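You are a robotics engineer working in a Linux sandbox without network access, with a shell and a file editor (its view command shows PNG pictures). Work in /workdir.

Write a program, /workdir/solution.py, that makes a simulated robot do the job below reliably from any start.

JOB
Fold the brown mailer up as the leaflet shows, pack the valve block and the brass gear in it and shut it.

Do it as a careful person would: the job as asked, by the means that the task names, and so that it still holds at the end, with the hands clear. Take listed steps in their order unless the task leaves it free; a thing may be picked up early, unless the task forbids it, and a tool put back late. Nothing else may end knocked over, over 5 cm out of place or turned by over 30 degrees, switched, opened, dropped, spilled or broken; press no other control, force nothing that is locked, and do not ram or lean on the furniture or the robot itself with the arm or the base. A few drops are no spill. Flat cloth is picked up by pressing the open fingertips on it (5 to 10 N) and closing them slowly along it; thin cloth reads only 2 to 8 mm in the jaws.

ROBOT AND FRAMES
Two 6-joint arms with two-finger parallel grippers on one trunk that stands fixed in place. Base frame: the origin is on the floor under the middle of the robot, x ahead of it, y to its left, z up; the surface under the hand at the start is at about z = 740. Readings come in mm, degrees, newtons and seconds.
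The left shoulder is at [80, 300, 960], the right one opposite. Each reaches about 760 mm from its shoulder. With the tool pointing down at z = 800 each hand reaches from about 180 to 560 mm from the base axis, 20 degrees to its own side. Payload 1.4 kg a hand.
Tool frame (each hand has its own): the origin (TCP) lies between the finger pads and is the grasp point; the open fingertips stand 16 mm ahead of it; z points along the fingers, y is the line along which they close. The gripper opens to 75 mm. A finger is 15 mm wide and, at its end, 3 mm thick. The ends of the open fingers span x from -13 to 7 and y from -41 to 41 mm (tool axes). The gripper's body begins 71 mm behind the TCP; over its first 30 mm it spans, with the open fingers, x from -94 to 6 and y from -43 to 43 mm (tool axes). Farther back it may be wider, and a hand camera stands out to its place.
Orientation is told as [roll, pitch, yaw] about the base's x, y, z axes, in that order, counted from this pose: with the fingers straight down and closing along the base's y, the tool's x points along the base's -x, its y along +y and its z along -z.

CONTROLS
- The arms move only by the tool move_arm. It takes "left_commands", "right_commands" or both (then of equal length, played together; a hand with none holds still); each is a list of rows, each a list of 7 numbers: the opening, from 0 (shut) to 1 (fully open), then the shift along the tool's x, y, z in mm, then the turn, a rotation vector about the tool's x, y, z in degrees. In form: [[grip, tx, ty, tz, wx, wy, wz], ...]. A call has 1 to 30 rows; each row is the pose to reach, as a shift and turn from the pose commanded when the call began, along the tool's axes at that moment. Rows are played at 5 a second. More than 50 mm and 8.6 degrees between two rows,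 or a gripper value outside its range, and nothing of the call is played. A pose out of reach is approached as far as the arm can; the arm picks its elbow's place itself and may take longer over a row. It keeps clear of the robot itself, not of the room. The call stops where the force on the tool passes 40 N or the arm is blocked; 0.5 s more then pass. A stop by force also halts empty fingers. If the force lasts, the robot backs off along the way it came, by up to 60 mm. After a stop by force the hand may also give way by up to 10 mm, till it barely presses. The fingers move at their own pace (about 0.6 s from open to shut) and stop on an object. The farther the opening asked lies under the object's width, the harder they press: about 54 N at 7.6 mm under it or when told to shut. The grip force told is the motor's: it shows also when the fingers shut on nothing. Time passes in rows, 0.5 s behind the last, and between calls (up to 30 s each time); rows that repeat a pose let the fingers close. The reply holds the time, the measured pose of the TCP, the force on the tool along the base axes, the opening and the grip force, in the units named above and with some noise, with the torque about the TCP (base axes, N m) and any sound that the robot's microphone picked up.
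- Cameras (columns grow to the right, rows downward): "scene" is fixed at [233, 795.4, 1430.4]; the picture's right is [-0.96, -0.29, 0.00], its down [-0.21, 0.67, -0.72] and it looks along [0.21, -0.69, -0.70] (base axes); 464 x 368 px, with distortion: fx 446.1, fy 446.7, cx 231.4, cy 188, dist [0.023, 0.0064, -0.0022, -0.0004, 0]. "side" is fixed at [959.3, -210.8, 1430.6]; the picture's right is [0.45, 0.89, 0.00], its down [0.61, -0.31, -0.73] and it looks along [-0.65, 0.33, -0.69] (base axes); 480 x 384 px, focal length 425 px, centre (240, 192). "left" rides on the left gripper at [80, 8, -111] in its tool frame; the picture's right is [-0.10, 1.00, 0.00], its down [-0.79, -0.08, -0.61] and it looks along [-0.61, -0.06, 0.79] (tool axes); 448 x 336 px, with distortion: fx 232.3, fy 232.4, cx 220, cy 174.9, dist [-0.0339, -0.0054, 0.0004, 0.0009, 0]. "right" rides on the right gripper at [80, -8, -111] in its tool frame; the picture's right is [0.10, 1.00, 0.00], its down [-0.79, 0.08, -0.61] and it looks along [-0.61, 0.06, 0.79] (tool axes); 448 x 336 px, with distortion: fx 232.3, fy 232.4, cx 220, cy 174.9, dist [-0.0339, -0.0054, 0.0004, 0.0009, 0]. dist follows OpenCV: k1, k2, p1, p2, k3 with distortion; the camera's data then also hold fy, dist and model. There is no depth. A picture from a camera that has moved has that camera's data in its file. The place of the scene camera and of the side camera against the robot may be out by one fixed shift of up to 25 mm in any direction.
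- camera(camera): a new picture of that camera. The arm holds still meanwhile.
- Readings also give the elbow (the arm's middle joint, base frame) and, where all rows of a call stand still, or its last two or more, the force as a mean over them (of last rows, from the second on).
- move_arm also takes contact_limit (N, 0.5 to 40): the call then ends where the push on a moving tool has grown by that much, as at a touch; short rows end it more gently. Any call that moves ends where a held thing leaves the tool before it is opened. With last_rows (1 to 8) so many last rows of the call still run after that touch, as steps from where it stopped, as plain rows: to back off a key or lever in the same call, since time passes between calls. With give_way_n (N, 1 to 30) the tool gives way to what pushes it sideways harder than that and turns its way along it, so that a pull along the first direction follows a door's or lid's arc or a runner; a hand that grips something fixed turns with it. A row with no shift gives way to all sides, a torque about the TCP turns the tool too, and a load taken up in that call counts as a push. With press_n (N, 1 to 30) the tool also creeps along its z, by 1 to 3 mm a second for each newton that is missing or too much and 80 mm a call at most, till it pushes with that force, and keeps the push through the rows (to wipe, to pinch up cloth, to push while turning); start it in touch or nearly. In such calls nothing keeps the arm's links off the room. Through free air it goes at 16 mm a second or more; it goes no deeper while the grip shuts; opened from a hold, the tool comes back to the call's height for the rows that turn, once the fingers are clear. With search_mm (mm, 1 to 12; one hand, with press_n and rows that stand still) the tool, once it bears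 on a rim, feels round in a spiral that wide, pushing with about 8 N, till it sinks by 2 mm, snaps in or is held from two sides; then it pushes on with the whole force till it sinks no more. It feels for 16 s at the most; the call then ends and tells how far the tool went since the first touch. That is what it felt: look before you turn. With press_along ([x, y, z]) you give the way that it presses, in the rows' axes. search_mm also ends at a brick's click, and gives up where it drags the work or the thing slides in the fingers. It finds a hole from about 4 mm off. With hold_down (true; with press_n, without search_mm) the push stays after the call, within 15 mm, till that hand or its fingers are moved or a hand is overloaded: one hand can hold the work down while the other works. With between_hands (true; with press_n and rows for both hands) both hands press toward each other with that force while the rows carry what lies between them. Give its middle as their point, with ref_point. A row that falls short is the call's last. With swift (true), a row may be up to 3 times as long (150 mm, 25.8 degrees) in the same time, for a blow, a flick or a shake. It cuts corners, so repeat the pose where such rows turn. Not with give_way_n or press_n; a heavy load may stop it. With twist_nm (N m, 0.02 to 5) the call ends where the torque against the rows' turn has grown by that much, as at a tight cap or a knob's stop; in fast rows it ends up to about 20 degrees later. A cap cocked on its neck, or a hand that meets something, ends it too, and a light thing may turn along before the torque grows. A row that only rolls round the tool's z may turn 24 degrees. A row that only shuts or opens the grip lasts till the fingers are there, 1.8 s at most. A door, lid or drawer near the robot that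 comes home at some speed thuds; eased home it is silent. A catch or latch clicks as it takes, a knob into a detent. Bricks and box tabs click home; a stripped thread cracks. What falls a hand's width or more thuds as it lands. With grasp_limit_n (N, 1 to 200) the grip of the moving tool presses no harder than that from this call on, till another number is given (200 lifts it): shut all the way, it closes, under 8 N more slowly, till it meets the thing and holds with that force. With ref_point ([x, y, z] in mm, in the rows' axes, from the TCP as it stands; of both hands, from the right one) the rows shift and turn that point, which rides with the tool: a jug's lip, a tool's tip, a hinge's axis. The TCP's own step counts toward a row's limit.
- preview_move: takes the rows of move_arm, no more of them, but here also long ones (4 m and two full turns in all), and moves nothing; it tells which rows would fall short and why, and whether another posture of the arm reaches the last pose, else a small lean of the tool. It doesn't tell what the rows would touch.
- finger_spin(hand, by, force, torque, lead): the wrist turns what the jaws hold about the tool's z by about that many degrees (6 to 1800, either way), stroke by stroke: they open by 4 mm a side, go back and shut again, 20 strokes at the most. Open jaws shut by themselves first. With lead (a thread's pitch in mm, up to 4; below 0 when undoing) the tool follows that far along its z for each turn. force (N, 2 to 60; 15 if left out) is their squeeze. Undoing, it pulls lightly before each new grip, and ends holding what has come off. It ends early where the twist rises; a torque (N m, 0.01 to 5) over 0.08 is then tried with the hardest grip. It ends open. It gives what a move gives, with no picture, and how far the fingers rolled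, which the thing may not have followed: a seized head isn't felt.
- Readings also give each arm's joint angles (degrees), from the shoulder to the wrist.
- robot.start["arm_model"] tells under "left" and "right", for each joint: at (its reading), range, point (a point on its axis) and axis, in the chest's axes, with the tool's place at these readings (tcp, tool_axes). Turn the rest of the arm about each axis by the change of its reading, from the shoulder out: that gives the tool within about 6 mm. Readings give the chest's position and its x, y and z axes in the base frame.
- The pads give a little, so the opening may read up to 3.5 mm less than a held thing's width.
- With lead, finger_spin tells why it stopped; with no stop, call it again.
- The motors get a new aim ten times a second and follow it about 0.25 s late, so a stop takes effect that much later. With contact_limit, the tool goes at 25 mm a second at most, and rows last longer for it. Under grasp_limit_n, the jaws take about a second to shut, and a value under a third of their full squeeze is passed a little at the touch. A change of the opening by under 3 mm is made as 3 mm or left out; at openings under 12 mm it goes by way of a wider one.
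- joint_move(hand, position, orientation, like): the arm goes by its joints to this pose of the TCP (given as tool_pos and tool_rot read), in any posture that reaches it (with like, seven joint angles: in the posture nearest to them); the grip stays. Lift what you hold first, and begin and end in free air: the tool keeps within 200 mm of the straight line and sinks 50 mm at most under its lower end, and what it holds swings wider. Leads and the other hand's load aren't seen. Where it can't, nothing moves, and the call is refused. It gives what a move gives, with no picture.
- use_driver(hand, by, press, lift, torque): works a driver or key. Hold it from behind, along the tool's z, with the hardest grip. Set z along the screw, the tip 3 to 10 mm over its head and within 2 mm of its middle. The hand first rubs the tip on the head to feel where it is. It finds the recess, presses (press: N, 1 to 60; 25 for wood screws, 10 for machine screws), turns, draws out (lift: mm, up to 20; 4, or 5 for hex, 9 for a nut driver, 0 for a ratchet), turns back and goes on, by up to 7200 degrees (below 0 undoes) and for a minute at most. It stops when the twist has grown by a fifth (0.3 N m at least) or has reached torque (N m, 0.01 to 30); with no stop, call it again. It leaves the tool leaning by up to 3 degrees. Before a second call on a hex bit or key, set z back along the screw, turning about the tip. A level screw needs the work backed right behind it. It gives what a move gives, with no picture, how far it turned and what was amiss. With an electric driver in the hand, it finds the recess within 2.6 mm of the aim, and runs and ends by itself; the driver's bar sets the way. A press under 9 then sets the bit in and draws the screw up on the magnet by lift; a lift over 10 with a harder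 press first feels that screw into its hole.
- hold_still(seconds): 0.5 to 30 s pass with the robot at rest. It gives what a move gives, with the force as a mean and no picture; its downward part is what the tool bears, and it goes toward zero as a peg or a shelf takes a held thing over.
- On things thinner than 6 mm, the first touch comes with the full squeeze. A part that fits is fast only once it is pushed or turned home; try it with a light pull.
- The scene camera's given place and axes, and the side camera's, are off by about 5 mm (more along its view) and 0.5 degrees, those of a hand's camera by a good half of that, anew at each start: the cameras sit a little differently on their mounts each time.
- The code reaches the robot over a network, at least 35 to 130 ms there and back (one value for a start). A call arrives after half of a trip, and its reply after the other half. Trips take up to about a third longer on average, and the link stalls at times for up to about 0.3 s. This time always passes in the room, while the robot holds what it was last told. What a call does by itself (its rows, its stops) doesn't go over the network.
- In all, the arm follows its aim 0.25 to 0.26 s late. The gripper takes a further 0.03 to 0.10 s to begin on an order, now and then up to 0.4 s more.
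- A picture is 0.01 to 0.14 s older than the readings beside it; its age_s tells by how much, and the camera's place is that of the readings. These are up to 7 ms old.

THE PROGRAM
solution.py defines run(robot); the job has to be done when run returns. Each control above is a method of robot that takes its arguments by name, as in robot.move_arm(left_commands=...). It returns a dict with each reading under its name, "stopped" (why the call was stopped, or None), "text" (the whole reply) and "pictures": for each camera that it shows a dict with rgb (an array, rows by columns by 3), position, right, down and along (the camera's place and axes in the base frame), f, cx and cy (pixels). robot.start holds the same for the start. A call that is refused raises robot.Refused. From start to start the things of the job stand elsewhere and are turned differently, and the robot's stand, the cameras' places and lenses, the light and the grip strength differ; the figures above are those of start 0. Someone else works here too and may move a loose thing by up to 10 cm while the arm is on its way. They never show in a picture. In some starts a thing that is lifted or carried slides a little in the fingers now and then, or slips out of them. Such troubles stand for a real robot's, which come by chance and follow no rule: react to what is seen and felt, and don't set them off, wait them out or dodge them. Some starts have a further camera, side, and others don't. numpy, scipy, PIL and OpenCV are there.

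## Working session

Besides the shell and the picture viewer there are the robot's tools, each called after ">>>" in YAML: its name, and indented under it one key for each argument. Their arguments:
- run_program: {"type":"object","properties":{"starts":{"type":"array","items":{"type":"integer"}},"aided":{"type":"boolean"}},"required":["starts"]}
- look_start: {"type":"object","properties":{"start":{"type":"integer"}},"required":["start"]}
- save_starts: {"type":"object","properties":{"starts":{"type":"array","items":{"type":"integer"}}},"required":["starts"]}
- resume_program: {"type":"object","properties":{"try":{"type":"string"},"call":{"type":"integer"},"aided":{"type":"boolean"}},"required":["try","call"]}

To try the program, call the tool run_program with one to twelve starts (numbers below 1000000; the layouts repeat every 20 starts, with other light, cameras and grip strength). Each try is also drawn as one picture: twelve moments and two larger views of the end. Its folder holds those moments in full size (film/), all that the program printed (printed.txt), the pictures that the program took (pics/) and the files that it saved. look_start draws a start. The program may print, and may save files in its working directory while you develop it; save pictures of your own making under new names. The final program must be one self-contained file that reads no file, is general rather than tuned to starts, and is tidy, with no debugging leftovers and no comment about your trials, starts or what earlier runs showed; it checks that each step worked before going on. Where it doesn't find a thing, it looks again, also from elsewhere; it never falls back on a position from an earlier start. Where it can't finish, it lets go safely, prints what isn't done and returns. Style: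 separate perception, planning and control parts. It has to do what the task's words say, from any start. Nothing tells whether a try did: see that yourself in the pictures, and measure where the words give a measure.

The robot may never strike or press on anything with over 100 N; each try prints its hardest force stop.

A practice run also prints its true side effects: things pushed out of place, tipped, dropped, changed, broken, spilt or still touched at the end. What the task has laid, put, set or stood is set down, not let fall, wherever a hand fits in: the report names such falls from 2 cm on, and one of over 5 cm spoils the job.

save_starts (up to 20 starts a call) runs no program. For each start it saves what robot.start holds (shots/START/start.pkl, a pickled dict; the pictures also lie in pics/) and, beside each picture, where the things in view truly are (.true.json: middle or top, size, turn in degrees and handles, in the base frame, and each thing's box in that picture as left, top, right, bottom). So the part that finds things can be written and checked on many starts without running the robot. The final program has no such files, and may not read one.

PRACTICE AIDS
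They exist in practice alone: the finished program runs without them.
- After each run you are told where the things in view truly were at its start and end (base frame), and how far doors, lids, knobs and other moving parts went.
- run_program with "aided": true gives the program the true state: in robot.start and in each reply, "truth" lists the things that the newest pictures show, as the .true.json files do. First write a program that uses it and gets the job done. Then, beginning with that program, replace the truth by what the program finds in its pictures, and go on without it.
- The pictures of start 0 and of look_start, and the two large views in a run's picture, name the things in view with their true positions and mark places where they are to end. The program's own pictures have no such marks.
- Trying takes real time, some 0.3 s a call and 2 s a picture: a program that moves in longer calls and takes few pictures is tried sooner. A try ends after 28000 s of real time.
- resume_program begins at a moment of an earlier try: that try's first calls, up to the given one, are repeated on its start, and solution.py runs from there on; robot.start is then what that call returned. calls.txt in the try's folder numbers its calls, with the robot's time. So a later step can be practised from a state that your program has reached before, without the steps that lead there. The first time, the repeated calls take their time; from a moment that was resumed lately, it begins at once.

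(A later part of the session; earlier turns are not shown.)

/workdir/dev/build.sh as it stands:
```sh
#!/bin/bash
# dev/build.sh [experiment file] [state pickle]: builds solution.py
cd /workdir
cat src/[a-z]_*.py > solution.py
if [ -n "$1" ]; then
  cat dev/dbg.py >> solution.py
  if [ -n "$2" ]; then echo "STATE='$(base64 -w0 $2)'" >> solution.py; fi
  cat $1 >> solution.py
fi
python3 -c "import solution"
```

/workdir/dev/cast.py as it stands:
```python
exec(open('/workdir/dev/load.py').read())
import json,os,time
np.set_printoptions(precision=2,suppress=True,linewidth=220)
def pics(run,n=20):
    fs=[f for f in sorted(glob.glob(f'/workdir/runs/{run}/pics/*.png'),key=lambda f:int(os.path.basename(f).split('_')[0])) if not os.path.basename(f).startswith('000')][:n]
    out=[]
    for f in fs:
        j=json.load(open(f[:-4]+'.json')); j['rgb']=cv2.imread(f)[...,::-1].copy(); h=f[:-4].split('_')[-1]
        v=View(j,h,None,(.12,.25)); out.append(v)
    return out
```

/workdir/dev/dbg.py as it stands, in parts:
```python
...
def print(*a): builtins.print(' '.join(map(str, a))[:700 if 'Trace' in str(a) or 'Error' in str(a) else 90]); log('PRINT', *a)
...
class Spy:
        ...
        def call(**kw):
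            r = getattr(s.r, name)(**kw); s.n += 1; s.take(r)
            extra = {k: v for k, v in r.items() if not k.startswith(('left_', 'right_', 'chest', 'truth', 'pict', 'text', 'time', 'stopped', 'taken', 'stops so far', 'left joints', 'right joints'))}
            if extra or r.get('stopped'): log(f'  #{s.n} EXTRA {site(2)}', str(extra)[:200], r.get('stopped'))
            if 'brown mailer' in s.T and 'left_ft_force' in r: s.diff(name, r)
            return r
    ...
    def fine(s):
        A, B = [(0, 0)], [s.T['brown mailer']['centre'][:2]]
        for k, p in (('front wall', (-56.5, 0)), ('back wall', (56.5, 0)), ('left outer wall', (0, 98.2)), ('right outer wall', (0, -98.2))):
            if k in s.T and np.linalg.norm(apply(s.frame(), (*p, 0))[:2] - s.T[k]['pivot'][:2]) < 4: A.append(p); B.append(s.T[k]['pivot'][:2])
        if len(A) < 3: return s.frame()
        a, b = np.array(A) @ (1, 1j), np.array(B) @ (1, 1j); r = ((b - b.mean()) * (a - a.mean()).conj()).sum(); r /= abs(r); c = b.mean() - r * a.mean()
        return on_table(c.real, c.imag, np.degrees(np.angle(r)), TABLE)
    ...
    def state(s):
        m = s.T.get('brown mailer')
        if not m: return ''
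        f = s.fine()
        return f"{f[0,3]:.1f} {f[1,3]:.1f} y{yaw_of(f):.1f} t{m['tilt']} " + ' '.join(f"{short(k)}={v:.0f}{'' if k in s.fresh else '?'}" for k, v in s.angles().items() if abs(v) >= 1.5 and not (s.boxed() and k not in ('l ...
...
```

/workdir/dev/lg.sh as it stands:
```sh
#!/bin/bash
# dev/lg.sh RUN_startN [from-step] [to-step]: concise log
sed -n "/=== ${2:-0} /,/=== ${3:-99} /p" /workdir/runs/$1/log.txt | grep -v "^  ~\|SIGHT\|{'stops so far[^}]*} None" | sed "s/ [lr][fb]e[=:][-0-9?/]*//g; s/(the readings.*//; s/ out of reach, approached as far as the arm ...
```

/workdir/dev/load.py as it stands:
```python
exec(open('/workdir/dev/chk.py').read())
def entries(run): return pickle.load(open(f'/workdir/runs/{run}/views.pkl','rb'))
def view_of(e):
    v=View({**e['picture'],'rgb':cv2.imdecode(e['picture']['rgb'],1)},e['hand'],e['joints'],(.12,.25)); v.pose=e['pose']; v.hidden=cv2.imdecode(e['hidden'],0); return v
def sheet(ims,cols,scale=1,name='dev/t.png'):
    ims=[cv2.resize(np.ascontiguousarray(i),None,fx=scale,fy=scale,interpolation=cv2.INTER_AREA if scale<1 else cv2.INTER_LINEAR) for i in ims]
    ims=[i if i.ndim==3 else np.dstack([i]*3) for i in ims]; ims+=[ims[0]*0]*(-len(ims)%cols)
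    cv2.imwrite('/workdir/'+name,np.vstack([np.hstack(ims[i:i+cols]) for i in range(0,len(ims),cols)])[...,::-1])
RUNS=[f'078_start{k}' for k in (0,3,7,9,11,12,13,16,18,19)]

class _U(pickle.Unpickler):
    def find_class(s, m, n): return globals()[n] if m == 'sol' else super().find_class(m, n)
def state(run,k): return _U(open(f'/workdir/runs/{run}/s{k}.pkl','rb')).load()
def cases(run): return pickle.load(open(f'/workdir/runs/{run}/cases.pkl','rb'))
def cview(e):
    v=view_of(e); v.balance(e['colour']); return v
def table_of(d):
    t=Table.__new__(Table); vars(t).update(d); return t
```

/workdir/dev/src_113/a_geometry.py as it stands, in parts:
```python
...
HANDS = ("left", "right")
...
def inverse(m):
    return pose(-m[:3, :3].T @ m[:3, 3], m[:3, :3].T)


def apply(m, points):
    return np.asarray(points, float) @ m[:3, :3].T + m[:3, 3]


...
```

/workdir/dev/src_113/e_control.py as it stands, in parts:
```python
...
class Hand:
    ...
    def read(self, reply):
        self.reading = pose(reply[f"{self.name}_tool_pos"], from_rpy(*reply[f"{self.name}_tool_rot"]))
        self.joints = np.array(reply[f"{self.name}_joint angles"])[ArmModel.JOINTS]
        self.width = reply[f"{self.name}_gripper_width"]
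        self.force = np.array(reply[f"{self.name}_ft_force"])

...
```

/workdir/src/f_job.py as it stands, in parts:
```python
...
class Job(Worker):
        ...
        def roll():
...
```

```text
truly, parts that move: brown mailer left lid wing turns from 90 (shut) to 0 (open) degrees: 0 at the start, 0 to 172 on the way, 89.8 at the end; brown mailer left back ear turns from 90 (shut) to 0 (open) degrees: 0 at the start, 0 to 158.6 on the way, 89.5 at the end; brown mailer right wall top turns from 90 (shut) to 0 (open) degrees: 0 at the start, 0 to 96.4 on the way, 91.1 at the end; brown mailer lid turns from 90 (shut) to 0 (open) degrees: -0 at the start, -1.5 to 91.2 on the way, 91.1 at the end; brown mailer right inner wall turns from 90 (shut) to 0 (open) degrees: 0 at the start, 0 to 107.4 on the way, 88.3 at the end; brown mailer right outer wall turns from 90 (shut) to 0 (open) degrees: -0 at the start, -0 to 90.4 on the way, 89.6 at the end; brown mailer back wall turns from 90 (shut) to 0 (open) degrees: -0 at the start, -0 to 121.8 on the way, 91.2 at the end; brown mailer right front ear turns from 90 (shut) to 0 (open) degrees: -0 at the start, -70.8 to 172 on the way, 89.5 at the end
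setting the valve block aside: the valve block has been moved

start 74: the program ran to its end; ended at 1135 s after 535 calls; force stops 0; side effects: none; picture: runs/113_start74/film.png
truly, at the start (base frame, mm): brown mailer middle [300.0, 126.0, 741.0], turned -103.0 degrees; valve block middle [460.0, 272.0, 748.0], turned 169.0 degrees; brown mailer inside top [304.0, 125.0, 743.0], turned -103.0 degrees; brass gear middle [510.0, -121.0, 748.0], turned -79.0 degrees; brown mailer left wall top middle [337.0, 287.0, 741.0], turned to 0.0 degrees (shut 90.0, open 0.0); brown mailer left outer wall middle [329.0, 253.0, 741.0], turned to -0.0 degrees (shut 90.0, open 0.0); brown mailer left inner wall middle [344.0, 320.0, 741.0], turned to 0.0 degrees (shut 90.0, open 0.0); brown mailer left front ear middle [242.0, 262.0, 741.0], turned to -0.0 degrees (shut 90.0, open 0.0); brown mailer left back ear middle [411.0, 224.0, 741.0], turned to 0.0 degrees (shut 90.0, open 0.0); brown mailer front wall middle [215.0, 146.0, 741.0], turned to 0.0 degrees (shut 90.0, open 0.0); brown mailer back wall middle [386.0, 107.0, 741.0], turned to -0.0 degrees (shut 90.0, open 0.0); brown mailer left lid wing middle [495.0, 195.0, 741.0], turned to 0.0 degrees (shut 90.0, open 0.0); brown mailer lid middle [470.0, 88.0, 741.0], turned to -0.0 degrees (shut 90.0, open 0.0); brown mailer right inner wall middle [256.0, -68.0, 741.0], turned to 0.0 degrees (shut 90.0, open 0.0); brown mailer right front ear middle [189.0, 28.0, 741.0], turned to -0.0 degrees (shut 90.0, open 0.0); brown mailer right outer wall middle [272.0, -1.0, 741.0], turned to -0.0 degrees (shut 90.0, open 0.0)
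truly, at the end (base frame, mm): brown mailer middle [378.0, -5.0, 741.0], turned -87.0 degrees; valve block middle [375.0, 31.0, 751.0], turned -176.0 degrees; brown mailer inside top [382.0, -5.0, 743.0], turned -87.0 degrees; brass gear middle [375.0, -36.0, 751.0], turned -106.0 degrees; brown mailer right wall top middle [384.0, -100.0, 804.0], turned to 90.9 degrees (shut 90.0, open 0.0); brown mailer left wall top middle [373.0, 90.0, 805.0], turned to 90.0 degrees (shut 90.0, open 0.0); brown mailer right front ear middle [352.0, -102.0, 772.0], turned to 89.5 degrees (shut 90.0, open 0.0); brown mailer right outer wall middle [384.0, -103.0, 773.0], turned to 89.6 degrees (shut 90.0, open 0.0); brown mailer right inner wall middle [384.0, -96.0, 773.0], turned to 88.5 degrees (shut 90.0, open 0.0); brown mailer right lid wing middle [384.0, -92.0, 779.0], turned to 89.8 degrees (shut 90.0, open 0.0); brown mailer left front ear middle [341.0, 88.0, 772.0], turned to 89.5 degrees (shut 90.0, open 0.0); brown mailer left outer wall middle [372.0, 93.0, 773.0], turned to 89.6 degrees (shut 90.0, open 0.0); brown mailer left inner wall middle [373.0, 86.0, 774.0], turned to 89.3 degrees (shut 90.0, open 0.0); brown mailer left lid wing middle [374.0, 82.0, 779.0], turned to 89.9 degrees (shut 90.0, open 0.0); brown mailer right back ear middle [415.0, -98.0, 771.0], turned to 89.5 degrees (shut 90.0, open 0.0); brown mailer left back ear middle [403.0, 92.0, 771.0], turned to 89.5 degrees (shut 90.0, open 0.0)
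truly, parts that move: brown mailer left wall top turns from 90 (shut) to 0 (open) degrees: 0 at the start, 0 to 98.3 on the way, 90 at the end; brown mailer left outer wall turns from 90 (shut) to 0 (open) degrees: -0 at the start, -0 to 90.4 on the way, 89.6 at the end; brown mailer left inner wall turns from 90 (shut) to 0 (open) degrees: 0 at the start, 0 to 106.5 on the way, 89.3 at the end; brown mailer left front ear turns from 90 (shut) to 0 (open) degrees: -0 at the start, -69.6 to 172 on the way, 89.5 at the end; brown mailer left back ear turns from 90 (shut) to 0 (open) degrees: 0 at the start, 0 to 157.5 on the way, 89.5 at the end; brown mailer front wall turns from 90 (shut) to 0 (open) degrees: 0 at the start, 0 to 158.7 on the way, 89.2 at the end; brown mailer back wall turns from 90 (shut) to 0 (open) degrees: -0 at the start, -0 to 91.2 on the way, 91.2 at the end; brown mailer left lid wing turns from 90 (shut) to 0 (open) degrees: 0 at the start, -0.7 to 167.7 on the way, 89.9 at the end

start 76: the program ran to its end; ended at 1165 s after 565 calls; force stops 0; side effects: none; picture: runs/113_start76/film.png
truly, at the start (base frame, mm): brown mailer middle [248.0, -48.0, 741.0], turned -125.0 degrees; valve block middle [316.0, 233.0, 748.0], turned 52.0 degrees; brown mailer inside top [251.0, -50.0, 743.0], turned -125.0 degrees; brass gear middle [354.0, -356.0, 748.0], turned -133.0 degrees; brown mailer left outer wall middle [323.0, 58.0, 741.0], turned to -0.0 degrees (shut 90.0, open 0.0); brown mailer left front ear middle [247.0, 100.0, 741.0], turned to -0.0 degrees (shut 90.0, open 0.0); brown mailer left wall top middle [344.0, 86.0, 741.0], turned to 0.0 degrees (shut 90.0, open 0.0); brown mailer left inner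 wall middle [363.0, 114.0, 741.0], turned to 0.0 degrees (shut 90.0, open 0.0); brown mailer front wall middle [176.0, 3.0, 741.0], turned to 0.0 degrees (shut 90.0, open 0.0); brown mailer left back ear middle [388.0, -1.0, 741.0], turned to 0.0 degrees (shut 90.0, open 0.0); brown mailer right back ear middle [249.0, -196.0, 741.0], turned to 0.0 degrees (shut 90.0, open 0.0); brown mailer back wall middle [320.0, -99.0, 741.0], turned to -0.0 degrees (shut 90.0, open 0.0); brown mailer right lid wing middle [326.0, -239.0, 741.0], turned to 0.0 degrees (shut 90.0, open 0.0); brown mailer lid middle [390.0, -149.0, 741.0], turned to -0.0 degrees (shut 90.0, open 0.0); brown mailer right outer wall middle [172.0, -154.0, 741.0], turned to -0.0 degrees (shut 90.0, open 0.0); brown mailer right wall top middle [152.0, -182.0, 741.0], turned to 0.0 degrees (shut 90.0, open 0.0)
truly, at the end (base frame, mm): brown mailer middle [363.0, -6.0, 741.0], turned -86.0 degrees; valve block middle [360.0, 29.0, 751.0], turned 4.0 degrees; brown mailer inside top [367.0, -6.0, 743.0], turned -86.0 degrees; brass gear middle [360.0, -40.0, 751.0], turned -69.0 degrees; brown mailer right wall top middle [370.0, -101.0, 804.0], turned to 90.9 degrees (shut 90.0, open 0.0); brown mailer left wall top middle [356.0, 89.0, 805.0], turned to 87.5 degrees (shut 90.0, open 0.0); brown mailer right outer wall middle [370.0, -104.0, 773.0], turned to 89.6 degrees (shut 90.0, open 0.0); brown mailer left outer wall middle [356.0, 92.0, 773.0], turned to 89.6 degrees (shut 90.0, open 0.0); brown mailer right inner wall middle [370.0, -97.0, 773.0], turned to 88.4 degrees (shut 90.0, open 0.0); brown mailer right lid wing middle [370.0, -93.0, 779.0], turned to 90.5 degrees (shut 90.0, open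 0.0); brown mailer left front ear middle [325.0, 87.0, 772.0], turned to 89.5 degrees (shut 90.0, open 0.0); brown mailer left inner wall middle [357.0, 85.0, 774.0], turned to 91.9 degrees (shut 90.0, open 0.0); brown mailer left lid wing middle [358.0, 81.0, 779.0], turned to 89.1 degrees (shut 90.0, open 0.0); brown mailer right back ear middle [401.0, -99.0, 771.0], turned to 89.5 degrees (shut 90.0, open 0.0); brown mailer left back ear middle [387.0, 91.0, 771.0], turned to 89.5 degrees (shut 90.0, open 0.0); brown mailer lid middle [363.0, -6.0, 802.0], turned to 91.2 degrees (shut 90.0, open 0.0)
truly, parts that move: brown mailer left outer wall turns from 90 (shut) to 0 (open) degrees: -0 at the start, -4.8 to 90.4 on the way, 89.6 at the end; brown mailer left front ear turns from 90 (shut) to 0 (open) degrees: -0 at the start, -71.1 to 172 on the way, 89.5 at the end; brown mailer left wall top turns from 90 (shut) to 0 (open) degrees: 0 at the start, 0 to 96.7 on the way, 87.5 at the end; brown mailer left inner wall turns from 90 (shut) to 0 (open) degrees: 0 at the start, 0 to 110.8 on the way, 91.9 at the end; brown mailer front wall turns from 90 (shut) to 0 (open) degrees: 0 at the start, 0 to 159.2 on the way, 89.2 at the end; brown mailer left back ear turns from 90 (shut) to 0 (open) degrees: 0 at the start, 0 to 157.1 on the way, 89.5 at the end; brown mailer right back ear turns from 90 (shut) to 0 (open) degrees: 0 at the start, -0.9 to 168.6 on the way, 89.5 at the end; brown mailer back wall turns from 90 (shut) to 0 (open) degrees: -0 at the start, -0 to 91.4 on the way, 91.2 at the end
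setting the brass gear aside: the brass gear has been moved

start 78: the program ran to its end; ended at 1062 s after 481 calls; force stops 0; side effects: none; picture: runs/113_start78/film.png
truly, at the start (base frame, mm): brown mailer middle [430.0, 82.0, 741.0], turned -82.0 degrees; valve block middle [481.0, 479.0, 748.0], turned -95.0 degrees; brown mailer inside top [434.0, 83.0, 743.0], turned -82.0 degrees; brass gear middle [488.0, -265.0, 748.0], turned -96.0 degrees; brown mailer left front ear middle [328.0, 189.0, 741.0], turned to -0.0 degrees (shut 90.0, open 0.0); brown mailer front wall middle [343.0, 70.0, 741.0], turned to 0.0 degrees (shut 90.0, open 0.0); brown mailer left outer wall middle [413.0, 211.0, 741.0], turned to -0.0 degrees (shut 90.0, open 0.0); brown mailer left wall top middle [408.0, 246.0, 741.0], turned to 0.0 degrees (shut 90.0, open 0.0); brown mailer left inner wall middle [403.0, 280.0, 741.0], turned to 0.0 degrees (shut 90.0, open 0.0); brown mailer left back ear middle [500.0, 213.0, 741.0], turned to 0.0 degrees (shut 90.0, open 0.0); brown mailer right front ear middle [360.0, -48.0, 741.0], turned to -0.0 degrees (shut 90.0, open 0.0); brown mailer back wall middle [517.0, 94.0, 741.0], turned to -0.0 degrees (shut 90.0, open 0.0); brown mailer right outer wall middle [448.0, -47.0, 741.0], turned to -0.0 degrees (shut 90.0, open 0.0); brown mailer left lid wing middle [588.0, 215.0, 741.0], turned to 0.0 degrees (shut 90.0, open 0.0); brown mailer right wall top middle [452.0, -81.0, 741.0], turned to 0.0 degrees (shut 90.0, open 0.0); brown mailer right inner wall middle [457.0, -115.0, 741.0], turned to 0.0 degrees (shut 90.0, open 0.0)
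truly, at the end (base frame, mm): brown mailer middle [390.0, 1.0, 741.0], turned -94.0 degrees; valve block middle [481.0, 479.0, 748.0], turned -95.0 degrees; brown mailer inside top [394.0, 0.0, 743.0], turned -94.0 degrees; brass gear middle [424.0, -395.0, 748.0], turned -111.0 degrees; brown mailer right inner wall middle [376.0, -198.0, 743.0], turned to 0.5 degrees (shut 90.0, open 0.0); brown mailer left inner wall middle [401.0, 148.0, 786.0], turned to 72.5 degrees (shut 90.0, open 0.0); brown mailer left wall top middle [402.0, 162.0, 757.0], turned to 38.7 degrees (shut 90.0, open 0.0); brown mailer right wall top middle [378.0, -164.0, 742.0], turned to 0.8 degrees (shut 90.0, open 0.0); brown mailer right front ear middle [350.0, -98.0, 772.0], turned to 75.3 degrees (shut 90.0, open 0.0); brown mailer left front ear middle [365.0, 99.0, 772.0], turned to 86.7 degrees (shut 90.0, open 0.0); brown mailer left outer wall middle [399.0, 130.0, 748.0], turned to 12.0 degrees (shut 90.0, open 0.0); brown mailer right outer wall middle [381.0, -129.0, 742.0], turned to 0.5 degrees (shut 90.0, open 0.0); brown mailer right lid wing middle [503.0, -118.0, 840.0], turned to 0.0 degrees (shut 90.0, open 0.0); brown mailer right back ear middle [435.0, -99.0, 780.0], turned to 87.4 degrees (shut 90.0, open 0.0); brown mailer left back ear middle [449.0, 94.0, 780.0], turned to 83.3 degrees (shut 90.0, open 0.0); brown mailer left lid wing middle [513.0, 101.0, 844.0], turned to 17.0 degrees (shut 90.0, open 0.0)
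truly, parts that move: brown mailer left front ear turns from 90 (shut) to 0 (open) degrees: -0 at the start, -68.8 to 172 on the way, 86.7 at the end; brown mailer front wall turns from 90 (shut) to 0 (open) degrees: 0 at the start, 0 to 158.4 on the way, 88.8 at the end; brown mailer left outer wall turns from 90 (shut) to 0 (open) degrees: -0 at the start, -4.5 to 90.4 on the way, 12 at the end; brown mailer left wall top turns from 90 (shut) to 0 (open) degrees: 0 at the start, 0 to 74.2 on the way, 38.7 at the end; brown mailer left inner wall turns from 90 (shut) to 0 (open) degrees: 0 at the start, 0 to 133.8 on the way, 72.5 at the end; brown mailer left back ear turns from 90 (shut) to 0 (open) degrees: 0 at the start, 0 to 159.6 on the way, 83.3 at the end; brown mailer right front ear turns from 90 (shut) to 0 (open) degrees: -0 at the start, -68.8 to 172 on the way, 75.3 at the end; brown mailer back wall turns from 90 (shut) to 0 (open) degrees: -0 at the start, -0 to 92.5 on the way, 56.8 at the end
locking the left side: the inner wall is not between the fingers
locking the left side: the inner wall is not between the fingers
locking the left side: the inner wall is not between the fingers
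locking the left side: the inner wall is not between the fingers
Stopped at: locking the left side. Not done: left side, right side, gear, valve block, left wing, right wing, lid.

start 79: the program ran to its end; ended at 1049 s after 482 calls; force stops 0; side effects: none; picture: runs/113_start79/film.png
truly, at the start (base frame, mm): brown mailer middle [403.0, 180.0, 741.0], turned -122.0 degrees; valve block middle [593.0, 418.0, 748.0], turned -155.0 degrees; brown mailer inside top [407.0, 178.0, 743.0], turned -122.0 degrees; brass gear middle [548.0, -106.0, 748.0], turned -42.0 degrees; brown mailer left front ear middle [393.0, 328.0, 741.0], turned to -0.0 degrees (shut 90.0, open 0.0); brown mailer front wall middle [329.0, 227.0, 741.0], turned to 0.0 degrees (shut 90.0, open 0.0)
truly, at the end (base frame, mm): brown mailer middle [371.0, 4.0, 741.0], turned -88.0 degrees; valve block middle [366.0, 41.0, 751.0], turned -178.0 degrees; brown mailer inside top [375.0, 4.0, 743.0], turned -88.0 degrees; brass gear middle [369.0, -30.0, 751.0], turned -70.0 degrees; brown mailer left wall top middle [368.0, 99.0, 805.0], turned to 90.4 degrees (shut 90.0, open 0.0); brown mailer right wall top middle [374.0, -92.0, 804.0], turned to 91.2 degrees (shut 90.0, open 0.0); brown mailer left front ear middle [336.0, 98.0, 772.0], turned to 89.5 degrees (shut 90.0, open 0.0); brown mailer left outer wall middle [367.0, 102.0, 773.0], turned to 89.6 degrees (shut 90.0, open 0.0); brown mailer right front ear middle [342.0, -93.0, 772.0], turned to 89.5 degrees (shut 90.0, open 0.0); brown mailer left lid wing middle [369.0, 91.0, 779.0], turned to 89.1 degrees (shut 90.0, open 0.0); brown mailer left inner wall middle [368.0, 95.0, 773.0], turned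 to 89.0 degrees (shut 90.0, open 0.0); brown mailer right outer wall middle [374.0, -95.0, 773.0], turned to 89.6 degrees (shut 90.0, open 0.0); brown mailer right inner wall middle [374.0, -88.0, 773.0], turned to 88.2 degrees (shut 90.0, open 0.0); brown mailer right lid wing middle [375.0, -83.0, 779.0], turned to 90.2 degrees (shut 90.0, open 0.0); brown mailer left back ear middle [398.0, 100.0, 771.0], turned to 89.5 degrees (shut 90.0, open 0.0); brown mailer right back ear middle [405.0, -90.0, 771.0], turned to 89.5 degrees (shut 90.0, open 0.0)
truly, parts that move: brown mailer left front ear turns from 90 (shut) to 0 (open) degrees: -0 at the start, -71.9 to 172 on the way, 89.5 at the end; brown mailer front wall turns from 90 (shut) to 0 (open) degrees: 0 at the start, 0 to 159.5 on the way, 89.2 at the end; brown mailer left outer wall turns from 90 (shut) to 0 (open) degrees: -0 at the start, -4.7 to 90.4 on the way, 89.6 at the end; brown mailer right front ear turns from 90 (shut) to 0 (open) degrees: -0 at the start, -71.9 to 172 on the way, 89.5 at the end; brown mailer left wall top turns from 90 (shut) to 0 (open) degrees: 0 at the start, 0 to 98.4 on the way, 90.4 at the end; brown mailer left inner wall turns from 90 (shut) to 0 (open) degrees: 0 at the start, 0 to 107.3 on the way, 89 at the end; brown mailer right outer wall turns from 90 (shut) to 0 (open) degrees: -0 at the start, -0 to 90.4 on the way, 89.6 at the end; brown mailer back wall turns from 90 (shut) to 0 (open) degrees: -0 at the start, -0 to 91.8 on the way, 91.2 at the end
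packing the valve block: the valve block has been moved
```

View /workdir/runs/113_start78/film.png

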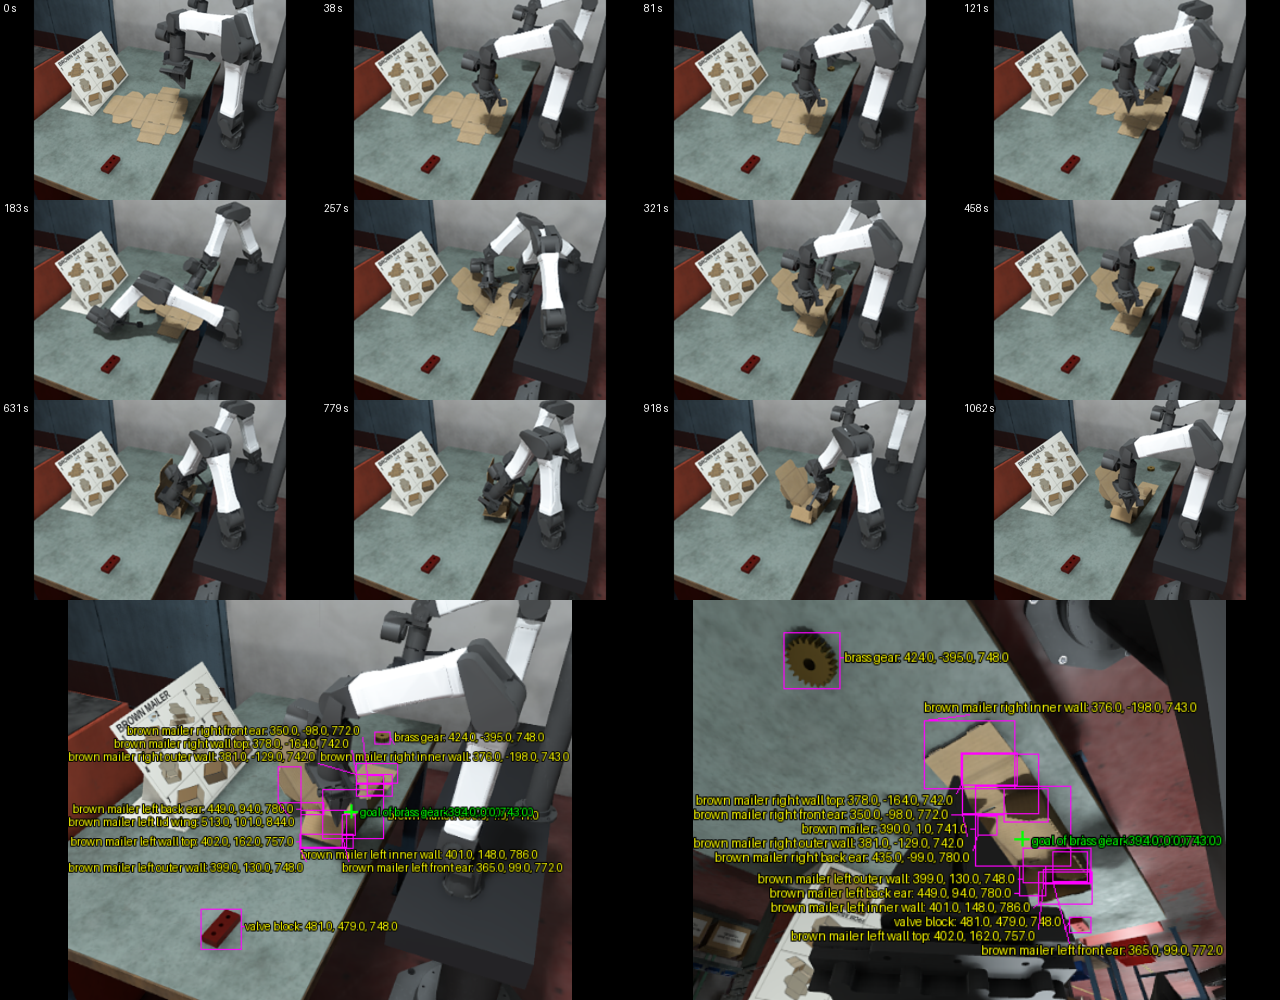

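View /workdir/runs/113_start79/film.png

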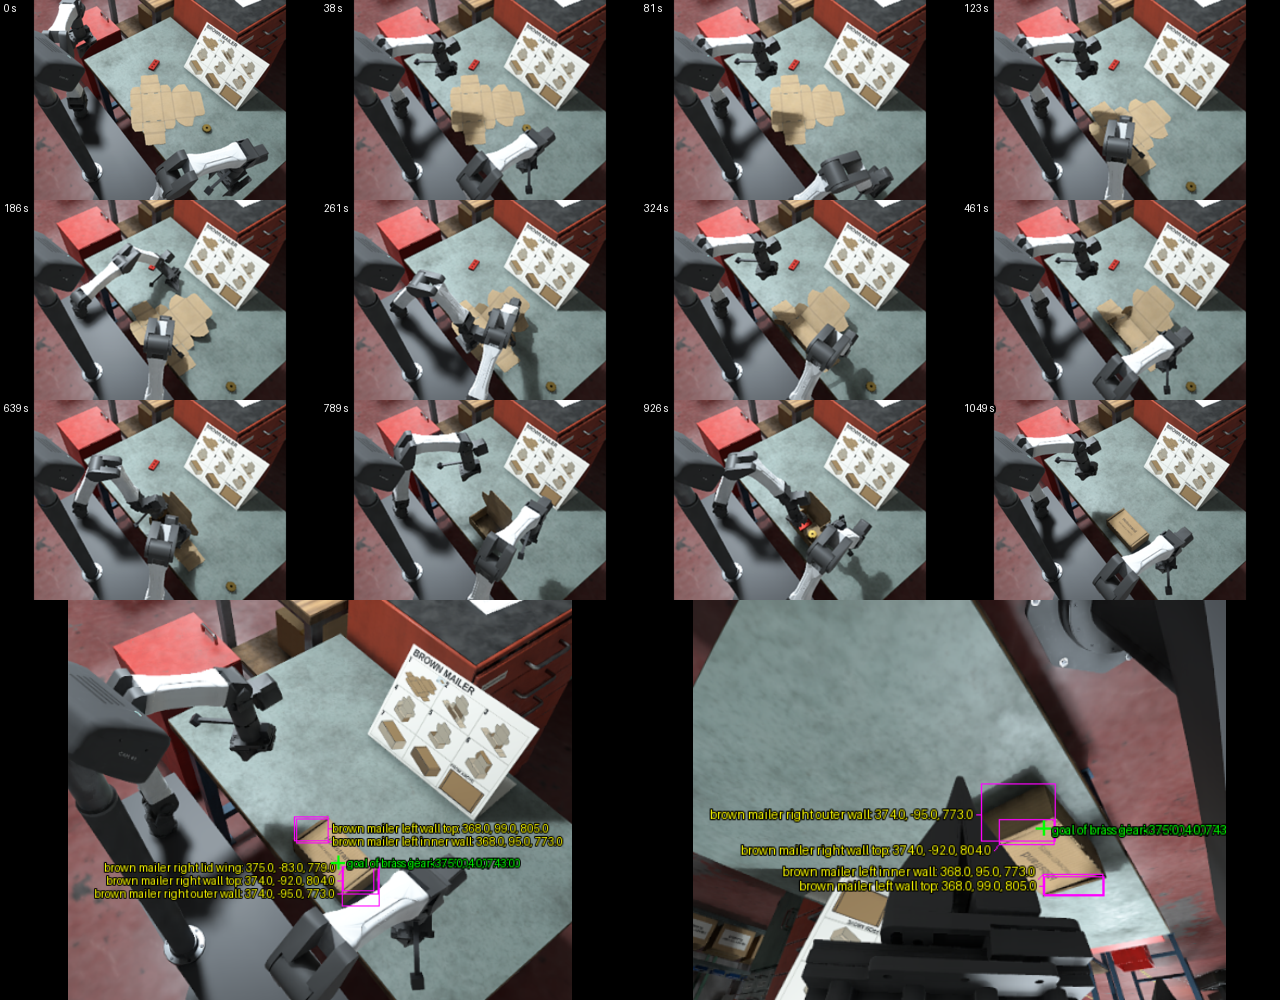

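```bash
cd /workdir
ls runs/113_start78; sed -n 240,330p runs/113_start78/calls.txt | cut -c1-150
```

```text
calls.txt
film
film.png
pics
printed.txt
solution.py
240 529.7 s move_arm
241 531.5 s move_arm
242 534.9 s move_arm
243 537.5 s move_arm
244 540.5 s move_arm
245 543.1 s move_arm
246 544.8 s move_arm
247 544.9 s camera
248 548.7 s move_arm
249 548.8 s camera
250 551.8 s move_arm
251 554.5 s move_arm
252 555.7 s move_arm
253 557.9 s move_arm
254 561.1 s move_arm
255 562.9 s move_arm
256 565.5 s move_arm
257 571.8 s move_arm
258 575.6 s move_arm
259 578.8 s move_arm
260 579.8 s move_arm
261 582.0 s move_arm
262 583.6 s move_arm
263 583.7 s camera
264 587.5 s move_arm
265 587.6 s camera
266 590.6 s move_arm
267 594.0 s move_arm
268 595.2 s move_arm
269 597.4 s move_arm
270 600.0 s move_arm
271 601.8 s move_arm
272 604.0 s move_arm
273 607.1 s move_arm
274 610.5 s move_arm
275 617.0 s move_arm
276 618.9 s move_arm
277 621.5 s move_arm
278 623.2 s move_arm
279 624.4 s move_arm
280 626.8 s move_arm
281 630.9 s move_arm
282 632.7 s move_arm
283 634.9 s move_arm
284 636.1 s move_arm
285 637.3 s move_arm
286 640.3 s move_arm
287 642.5 s move_arm
288 646.9 s move_arm
289 648.7 s move_arm
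290 651.1 s move_arm
291 652.3 s move_arm
292 653.5 s move_arm
293 654.5 s move_arm
294 655.6 s move_arm
295 659.0 s move_arm
296 661.1 s move_arm
297 662.7 s move_arm
298 664.8 s move_arm
299 666.2 s move_arm
300 668.7 s move_arm
301 670.3 s move_arm
302 670.4 s camera
303 670.5 s camera
304 674.3 s move_arm
305 674.4 s camera
306 674.5 s camera
307 677.5 s move_arm
308 688.0 s move_arm
309 688.1 s camera
310 688.2 s camera
311 692.0 s move_arm
312 692.1 s camera
313 692.2 s camera
314 696.9 s move_arm
315 697.0 s camera
316 697.0 s camera
317 698.5 s move_arm
318 698.6 s camera
319 698.9 s camera
320 700.9 s move_arm
321 701.0 s camera
322 701.1 s camera
323 703.5 s move_arm
324 703.6 s camera
325 703.7 s camera
326 705.5 s move_arm
327 738.3 s move_arm
328 741.7 s move_arm
329 742.9 s move_arm
330 744.9 s move_arm
```

```bash
cd /workdir && ls runs/113_start78/pics | grep png | wc -l; grep camera runs/113_start78/calls.txt | awk '{print NR, $1}' | tr '\n' ';' | cut -c500-1500; ls runs/113_start78/pics | head -5; ls runs/113_start78/film; cat dev/t8.py | head -40; printf 'LAST = 8\n' > dev/x54.py; dev/build.sh dev/x54.py
```

```text
111
 325;80 334;81 335;82 337;83 338;84 365;85 366;86 368;87 369;88 378;89 379;90 381;91 382;92 406;93 407;94 409;95 410;96 419;97 420;98 422;99 423;100 447;101 448;102 450;103 451;104 475;105 476;106 478;107 479;
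000_left.json
000_left.png
000_right.json
000_right.png
000_scene.json
00_0s.png
01_38s.png
02_81s.png
03_121s.png
04_183s.png
05_257s.png
06_321s.png
07_458s.png
08_631s.png
09_779s.png
10_918s.png
11_1062s.png
exec(open('/workdir/dev/cast.py').read())
s=sys.argv[1]; ns=list(map(int,sys.argv[2:]))
job=state(f'105_start{s}',9)['job']; c=[c for c in cases(f'105_start{s}') if c['step']==8][-1]
ims=[]
PIC=dict(zip([int(l.split()[0]) for l in open(f'runs/103_start{s}/calls.txt') if 'camera' in l],[f for f in sorted(glob.glob(f'runs/103_start{s}/pics/*.png')) if '/000' not in f]))
for n in ns:
    V=[]
    for k,e in zip((0,1,3,4),c['views']):
        f=PIC[n+k]; j=json.load(open(f[:-4]+'.json')); j['rgb']=cv2.imread(f)[...,::-1].copy()
        v=View(j,e['hand'],e['joints'],e['colour']); v.hidden=cview(e).hidden; v.pose=job.body[e['hand']].calibration.camera(e['joints'],v.reported); V.append(v)
    T=Tracker(V)
    for g in c['guesses']:
        m=T.fit([Mailer(*g)],c['loose'],c['spread'])
        print(n,m.frame[:2,3],round(yaw_of(m.frame),1),{short(k):round(v) for k,v in m.angles.items() if abs(v)>2},round(T.score(m)),round(T.agreement(m),2))
    ims+=[v.rgb for v in V]
sheet(ims,4,0.8,'pics/roll.png')
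```

>>> run_program:
  starts: [78]
  aided: true

```text
start 78: the program ran to its end; ended at 710 s after 359 calls; force stops 0; side effects: none; picture: runs/114_start78/film.png
truly, at the start (base frame, mm): brown mailer middle [430.0, 82.0, 741.0], turned -82.0 degrees; valve block middle [481.0, 479.0, 748.0], turned -95.0 degrees; brown mailer inside top [434.0, 83.0, 743.0], turned -82.0 degrees; brass gear middle [488.0, -265.0, 748.0], turned -96.0 degrees; brown mailer left front ear middle [328.0, 189.0, 741.0], turned to -0.0 degrees (shut 90.0, open 0.0); brown mailer front wall middle [343.0, 70.0, 741.0], turned to 0.0 degrees (shut 90.0, open 0.0); brown mailer left outer wall middle [413.0, 211.0, 741.0], turned to -0.0 degrees (shut 90.0, open 0.0); brown mailer left wall top middle [408.0, 246.0, 741.0], turned to 0.0 degrees (shut 90.0, open 0.0); brown mailer left inner wall middle [403.0, 280.0, 741.0], turned to 0.0 degrees (shut 90.0, open 0.0); brown mailer left back ear middle [500.0, 213.0, 741.0], turned to 0.0 degrees (shut 90.0, open 0.0); brown mailer right front ear middle [360.0, -48.0, 741.0], turned to -0.0 degrees (shut 90.0, open 0.0); brown mailer back wall middle [517.0, 94.0, 741.0], turned to -0.0 degrees (shut 90.0, open 0.0); brown mailer right outer wall middle [448.0, -47.0, 741.0], turned to -0.0 degrees (shut 90.0, open 0.0); brown mailer left lid wing middle [588.0, 215.0, 741.0], turned to 0.0 degrees (shut 90.0, open 0.0); brown mailer right wall top middle [452.0, -81.0, 741.0], turned to 0.0 degrees (shut 90.0, open 0.0); brown mailer right inner wall middle [457.0, -115.0, 741.0], turned to 0.0 degrees (shut 90.0, open 0.0)
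truly, at the end (base frame, mm): brown mailer middle [384.0, -1.0, 741.0], turned -91.0 degrees; valve block middle [481.0, 479.0, 748.0], turned -95.0 degrees; brown mailer inside top [388.0, -1.0, 743.0], turned -91.0 degrees; brass gear middle [430.0, -396.0, 748.0], turned -111.0 degrees; brown mailer right inner wall middle [379.0, -200.0, 743.0], turned to 0.7 degrees (shut 90.0, open 0.0); brown mailer right lid wing middle [435.0, -112.0, 860.0], turned to 0.0 degrees (shut 90.0, open 0.0); brown mailer left lid wing middle [441.0, 108.0, 860.0], turned to -1.1 degrees (shut 90.0, open 0.0); brown mailer right wall top middle [380.0, -165.0, 742.0], turned to 1.1 degrees (shut 90.0, open 0.0); brown mailer left wall top middle [386.0, 95.0, 804.0], turned to 90.5 degrees (shut 90.0, open 0.0); brown mailer right front ear middle [350.0, -95.0, 771.0], turned to 89.1 degrees (shut 90.0, open 0.0); brown mailer left front ear middle [355.0, 95.0, 771.0], turned to 89.5 degrees (shut 90.0, open 0.0); brown mailer right outer wall middle [381.0, -131.0, 742.0], turned to 0.4 degrees (shut 90.0, open 0.0); brown mailer left outer wall middle [386.0, 98.0, 773.0], turned to 89.6 degrees (shut 90.0, open 0.0); brown mailer left inner wall middle [386.0, 91.0, 773.0], turned to 88.9 degrees (shut 90.0, open 0.0); brown mailer right back ear middle [412.0, -97.0, 771.0], turned to 88.8 degrees (shut 90.0, open 0.0); brown mailer left back ear middle [417.0, 94.0, 771.0], turned to 89.5 degrees (shut 90.0, open 0.0)
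truly, parts that move: brown mailer left front ear turns from 90 (shut) to 0 (open) degrees: -0 at the start, -71.7 to 172 on the way, 89.5 at the end; brown mailer front wall turns from 90 (shut) to 0 (open) degrees: 0 at the start, 0 to 159.4 on the way, 90.6 at the end; brown mailer left outer wall turns from 90 (shut) to 0 (open) degrees: -0 at the start, -0 to 90.4 on the way, 89.6 at the end; brown mailer left wall top turns from 90 (shut) to 0 (open) degrees: 0 at the start, 0 to 98 on the way, 90.5 at the end; brown mailer left inner wall turns from 90 (shut) to 0 (open) degrees: 0 at the start, 0 to 107.8 on the way, 88.9 at the end; brown mailer left back ear turns from 90 (shut) to 0 (open) degrees: 0 at the start, 0 to 161 on the way, 89.5 at the end; brown mailer right front ear turns from 90 (shut) to 0 (open) degrees: -0 at the start, -71.7 to 172 on the way, 89.1 at the end; brown mailer back wall turns from 90 (shut) to 0 (open) degrees: -0 at the start, -0 to 122.4 on the way, 91.1 at the end
setting the brass gear aside: stopped in row 2 (right hand): the held thing left the tool;
383.8 -0.6 y-1.3 t0 F=91? B=91? lfe=90 lbe=90 lo=90 lr=90 li=89 rfe=89 rbe=89
```

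```bash
cd /workdir && cat > dev/pp.py <<'E'
# dev/pp.py RUN_startN call... : sheet of the pictures taken at those calls
exec(open('/workdir/dev/cast.py').read())
r=sys.argv[1]
PIC=dict(zip([int(l.split()[0]) for l in open(f'runs/{r}/calls.txt') if 'camera' in l],[f for f in sorted(glob.glob(f'runs/{r}/pics/*.png')) if '/000' not in f]))
ims=[cv2.imread(PIC[int(n)])[...,::-1].copy() for n in sys.argv[2:]]
sheet(ims,4,0.9,'pics/roll.png')
E
python3 dev/pp.py 113_start78 247 249 263 265 302 303 305 306; dev/lg.sh 114_start78 7 | tail; grep -A32 "hold_back_wall" runs/114_start78/trace.txt | cut -c1-230 | head -32
cat > dev/probe.py <<'E'
def run(robot):
    spy = Spy(robot); print(spy.state()[:90]); print(spy.state()[90:]); r = robot.start
    I = inverse(spy.fine())
    for h in HANDS: print(h, apply(I, r[f'{h}_tool_pos']), r[f'{h}_gripper_width'], r[f'{h}_ft_force'])
E
dev/build.sh dev/probe.py
```

```text
=== 7 front wall upright call 290 t=562
#303 t=589 SEE13 379.6 -5.0 y-0.2 t0 F=91 B=43 | err [ 0.8 -2.6 -0.4]  0.62 1s 
=== 8 left side call 306 t=594
#321 t=630 SEE14 379.6 -4.6 y-0.3 t0 F=91 B=43 lo=15 lr=8? | err [0.3 3.3 0.2] 0.64 2s 
  #343 EXTRA act:2128>seat_side:1649 {'heard': 'click, click'} None
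#357 t=709 SEE15 383.8 -0.6 y-1.3 t0 F=91? B=91? lo=90 lr=90 li=89 | err [-0.1  0.3  0. ] lr:75/90 li:116/89 0.57 9s 
=== 9 END call 357 t=709
PRINT 383.8 -0.6 y-1.3 t0 F=91? B=91? lo=90 lr=90 li=89
325 hold_back_wall:1608 r at=21,-95,91 err=1.5,-0.5,-0.5 ff=0,0,0 P=2,1,-0 F=3 w=40
326 hold_back_wall:1609 r at=55,-95,51 err=0.9,1.9,0.2 ff=0,0,0 P=4,3,-1 F=5 w=40
327 hold_back_wall:1610 r at=55,-95,51 err=-1.4,2.2,0.4 ff=0,0,0 P=5,2,-0 F=7 w=2 >> y=2
328 turn_back_wall:1614 r at=29,-95,42 err=-3.3,0.1,-2.8 ff=0,0,-12 P=4,-2,-22 F=22 w=2 >> x=381 yaw=-1 B=76
329 raise_side:1624 l at=-7,243,27 err=-2.1,-1.0,-1.1 ff=0,0,0 P=1,-0,-1 F=2 w=0 | r at=29,-95,42 err=-3.1,0.0,-2.8 ff=0,0,-12 P=3,-0,-21 F=20 w=2 >> 
330 raise_side:1625 l at=0,94,106 err=-1.7,-11.1,4.0 ff=-0,-6,-2 P=-1,-2,-2 F=3 w=22 | r at=29,-95,42 err=-3.6,4.4,-2.6 ff=0,5,-12 P=5,5,-15 F=16 w=2 >> lbe=91 lo=90 lr=19 li=8
331 turn_back_wall:1614 r at=20,-95,35 err=-3.9,-0.1,-4.4 ff=0,0,-12 P=6,0,-20 F=20 w=2 >> B=91
332 roll_side:1633 l at=-0,60,80 err=-6.7,-0.0,-6.9 ff=-0,-2,-6 P=1,-1,-3 F=3 w=60 | r at=20,-95,35 err=-2.7,1.2,-3.5 ff=0,1,-12 P=6,-0,-19 F=16 w=2 >> lr=74 li=12
333 roll_side:1633 l at=0,57,69 err=-5.6,7.7,-8.6 ff=0,-0,-6 P=3,-4,-7 F=8 w=47 | r at=20,-95,35 err=-3.4,0.1,-4.3 ff=0,0,-12 P=4,-1,-17 F=15 w=2 >> lo=81 lr=84 li=26
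334 roll_side:1633 l at=0,58,59 err=-4.6,5.9,-5.5 ff=-0,-0,-6 P=2,-2,-6 F=7 w=47 | r at=20,-95,35 err=-3.2,0.3,-4.3 ff=0,0,-12 P=6,0,-19 F=16 w=2 >> lr=73 li=46
335 roll_side:1633 l at=-0,81,32 err=-2.6,-1.7,0.1 ff=-0,-2,-2 P=4,-3,-7 F=11 w=21 | r at=20,-95,35 err=-2.9,0.8,-3.7 ff=0,2,-12 P=3,0,-13 F=11 w=2 >> lo=90 lr=98 li=62
336 seat_side:1638 l at=0,94,10 err=2.6,0.7,3.0 ff=0,0,0 P=5,-3,-11 F=15 w=8 | r at=20,-95,35 err=-2.2,-1.4,-4.4 ff=0,0,-12 P=1,-1,-12 F=13 w=2 >> x=383 y=-1 lr=72 li=108
337 seat_side:1643 l at=-30,94,73 err=-2.4,0.4,-1.7 ff=0,0,0 P=-1,1,3 F=3 w=20 | r at=20,-95,35 err=-2.3,-1.3,-4.3 ff=0,0,-12 P=3,-0,-13 F=13 w=2
338 seat_side:1644 l at=-30,94,73 err=-1.7,0.0,-1.7 ff=0,0,0 P=-2,1,-0 F=2 w=9 | r at=20,-95,35 err=-2.2,-1.8,-4.7 ff=0,0,-12 P=1,-2,-11 F=11 w=3
339 seat_side:1646 l at=-30,94,68 err=-1.2,1.4,-0.4 ff=0,0,-8 P=6,-4,-21 F=22 w=9 | r at=20,-95,35 err=-2.2,-1.8,-4.8 ff=0,0,-12 P=-1,-1,-10 F=9 w=3 >> 
340 seat_side:1646 l at=-30,94,68 err=-1.2,1.8,-3.0 ff=0,0,-14 P=5,0,-24 F=24 w=9 | r at=20,-95,35 err=-2.2,-1.9,-4.9 ff=0,0,-12 P=0,-1,-10 F=10 w=3 >> lr=76 li=104
341 seat_side:1646 l at=-30,94,68 err=-2.2,2.6,-5.4 ff=0,0,-18 P=6,1,-28 F=27 w=9 | r at=20,-95,35 err=-2.2,-1.9,-4.9 ff=0,0,-12 P=-0,-1,-10 F=10 w=3 >> 
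342 seat_side:1646 l at=-30,94,68 err=-2.7,2.6,-6.6 ff=0,0,-22 P=3,0,-28 F=25 w=9 | r at=20,-95,35 err=-2.2,-1.8,-4.9 ff=0,0,-12 P=1,-1,-12 F=11 w=3 >> 
343 seat_side:1649 l at=-30,94,68 err=-5.5,4.7,-10.0 ff=0,0,-22 P=-0,-0,-23 F=24 w=20 | r at=20,-95,35 err=-2.7,-1.6,-5.1 ff=0,0,-12 P=-2,-0,-9 F=8 w=3 >> lr=91 li=89
344 seat_side:1650 l at=-30,94,74 err=-0.0,0.1,-1.8 ff=0,0,0 P=-0,0,3 F=2 w=23 | r at=20,-95,35 err=-2.9,-1.6,-5.3 ff=0,0,-12 P=-0,-1,-10 F=10 w=3
345 act:2132 l at=-30,94,138 err=3.2,-3.9,2.9 ff=0,0,0 P=-1,-1,3 F=2 w=23 | r at=20,-95,35 err=-3.0,-1.7,-5.3 ff=0,0,-12 P=-1,-2,-9 F=9 w=3
346 let_go:1485 r at=20,-95,35 err=-0.5,0.7,-1.7 ff=0,0,0 P=1,0,2 F=2 w=36
347 let_go:1486 r at=-10,-95,115 err=5.9,2.6,2.5 ff=0,0,0 P=-0,1,1 F=2 w=36
348 rest:1460 l at=-69,299,184 err=5.1,-3.3,-0.6 ff=0,0,0 P=2,-0,0 F=2 w=0 | r at=-67,-297,184 err=2.3,3.4,-0.6 ff=0,0,0 P=3,-1,2 F=4 w=0
349 look_from:1793 l at=6,221,199 err=-0.0,-2.0,-1.1 ff=0,0,0 P=4,-1,1 F=5 w=0 | r at=7,-218,199 err=0.6,0.5,-0.5 ff=0,0,0 P=3,1,2 F=5 w=0
352 look_from:1793 l at=-54,261,189 err=-1.7,0.3,0.5 ff=0,0,0 P=-3,1,-0 F=4 w=0 | r at=-53,-259,189 err=-0.1,-0.2,-0.3 ff=0,0,0 P=-3,-0,-1 F=3 w=0
355 rest:1460 l at=-69,299,184 err=-0.5,-0.4,0.7 ff=0,0,0 P=-2,1,-1 F=3 w=0 | r at=-67,-297,184 err=-1.1,0.6,-0.4 ff=0,0,0 P=-3,-1,-1 F=3 w=0
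```

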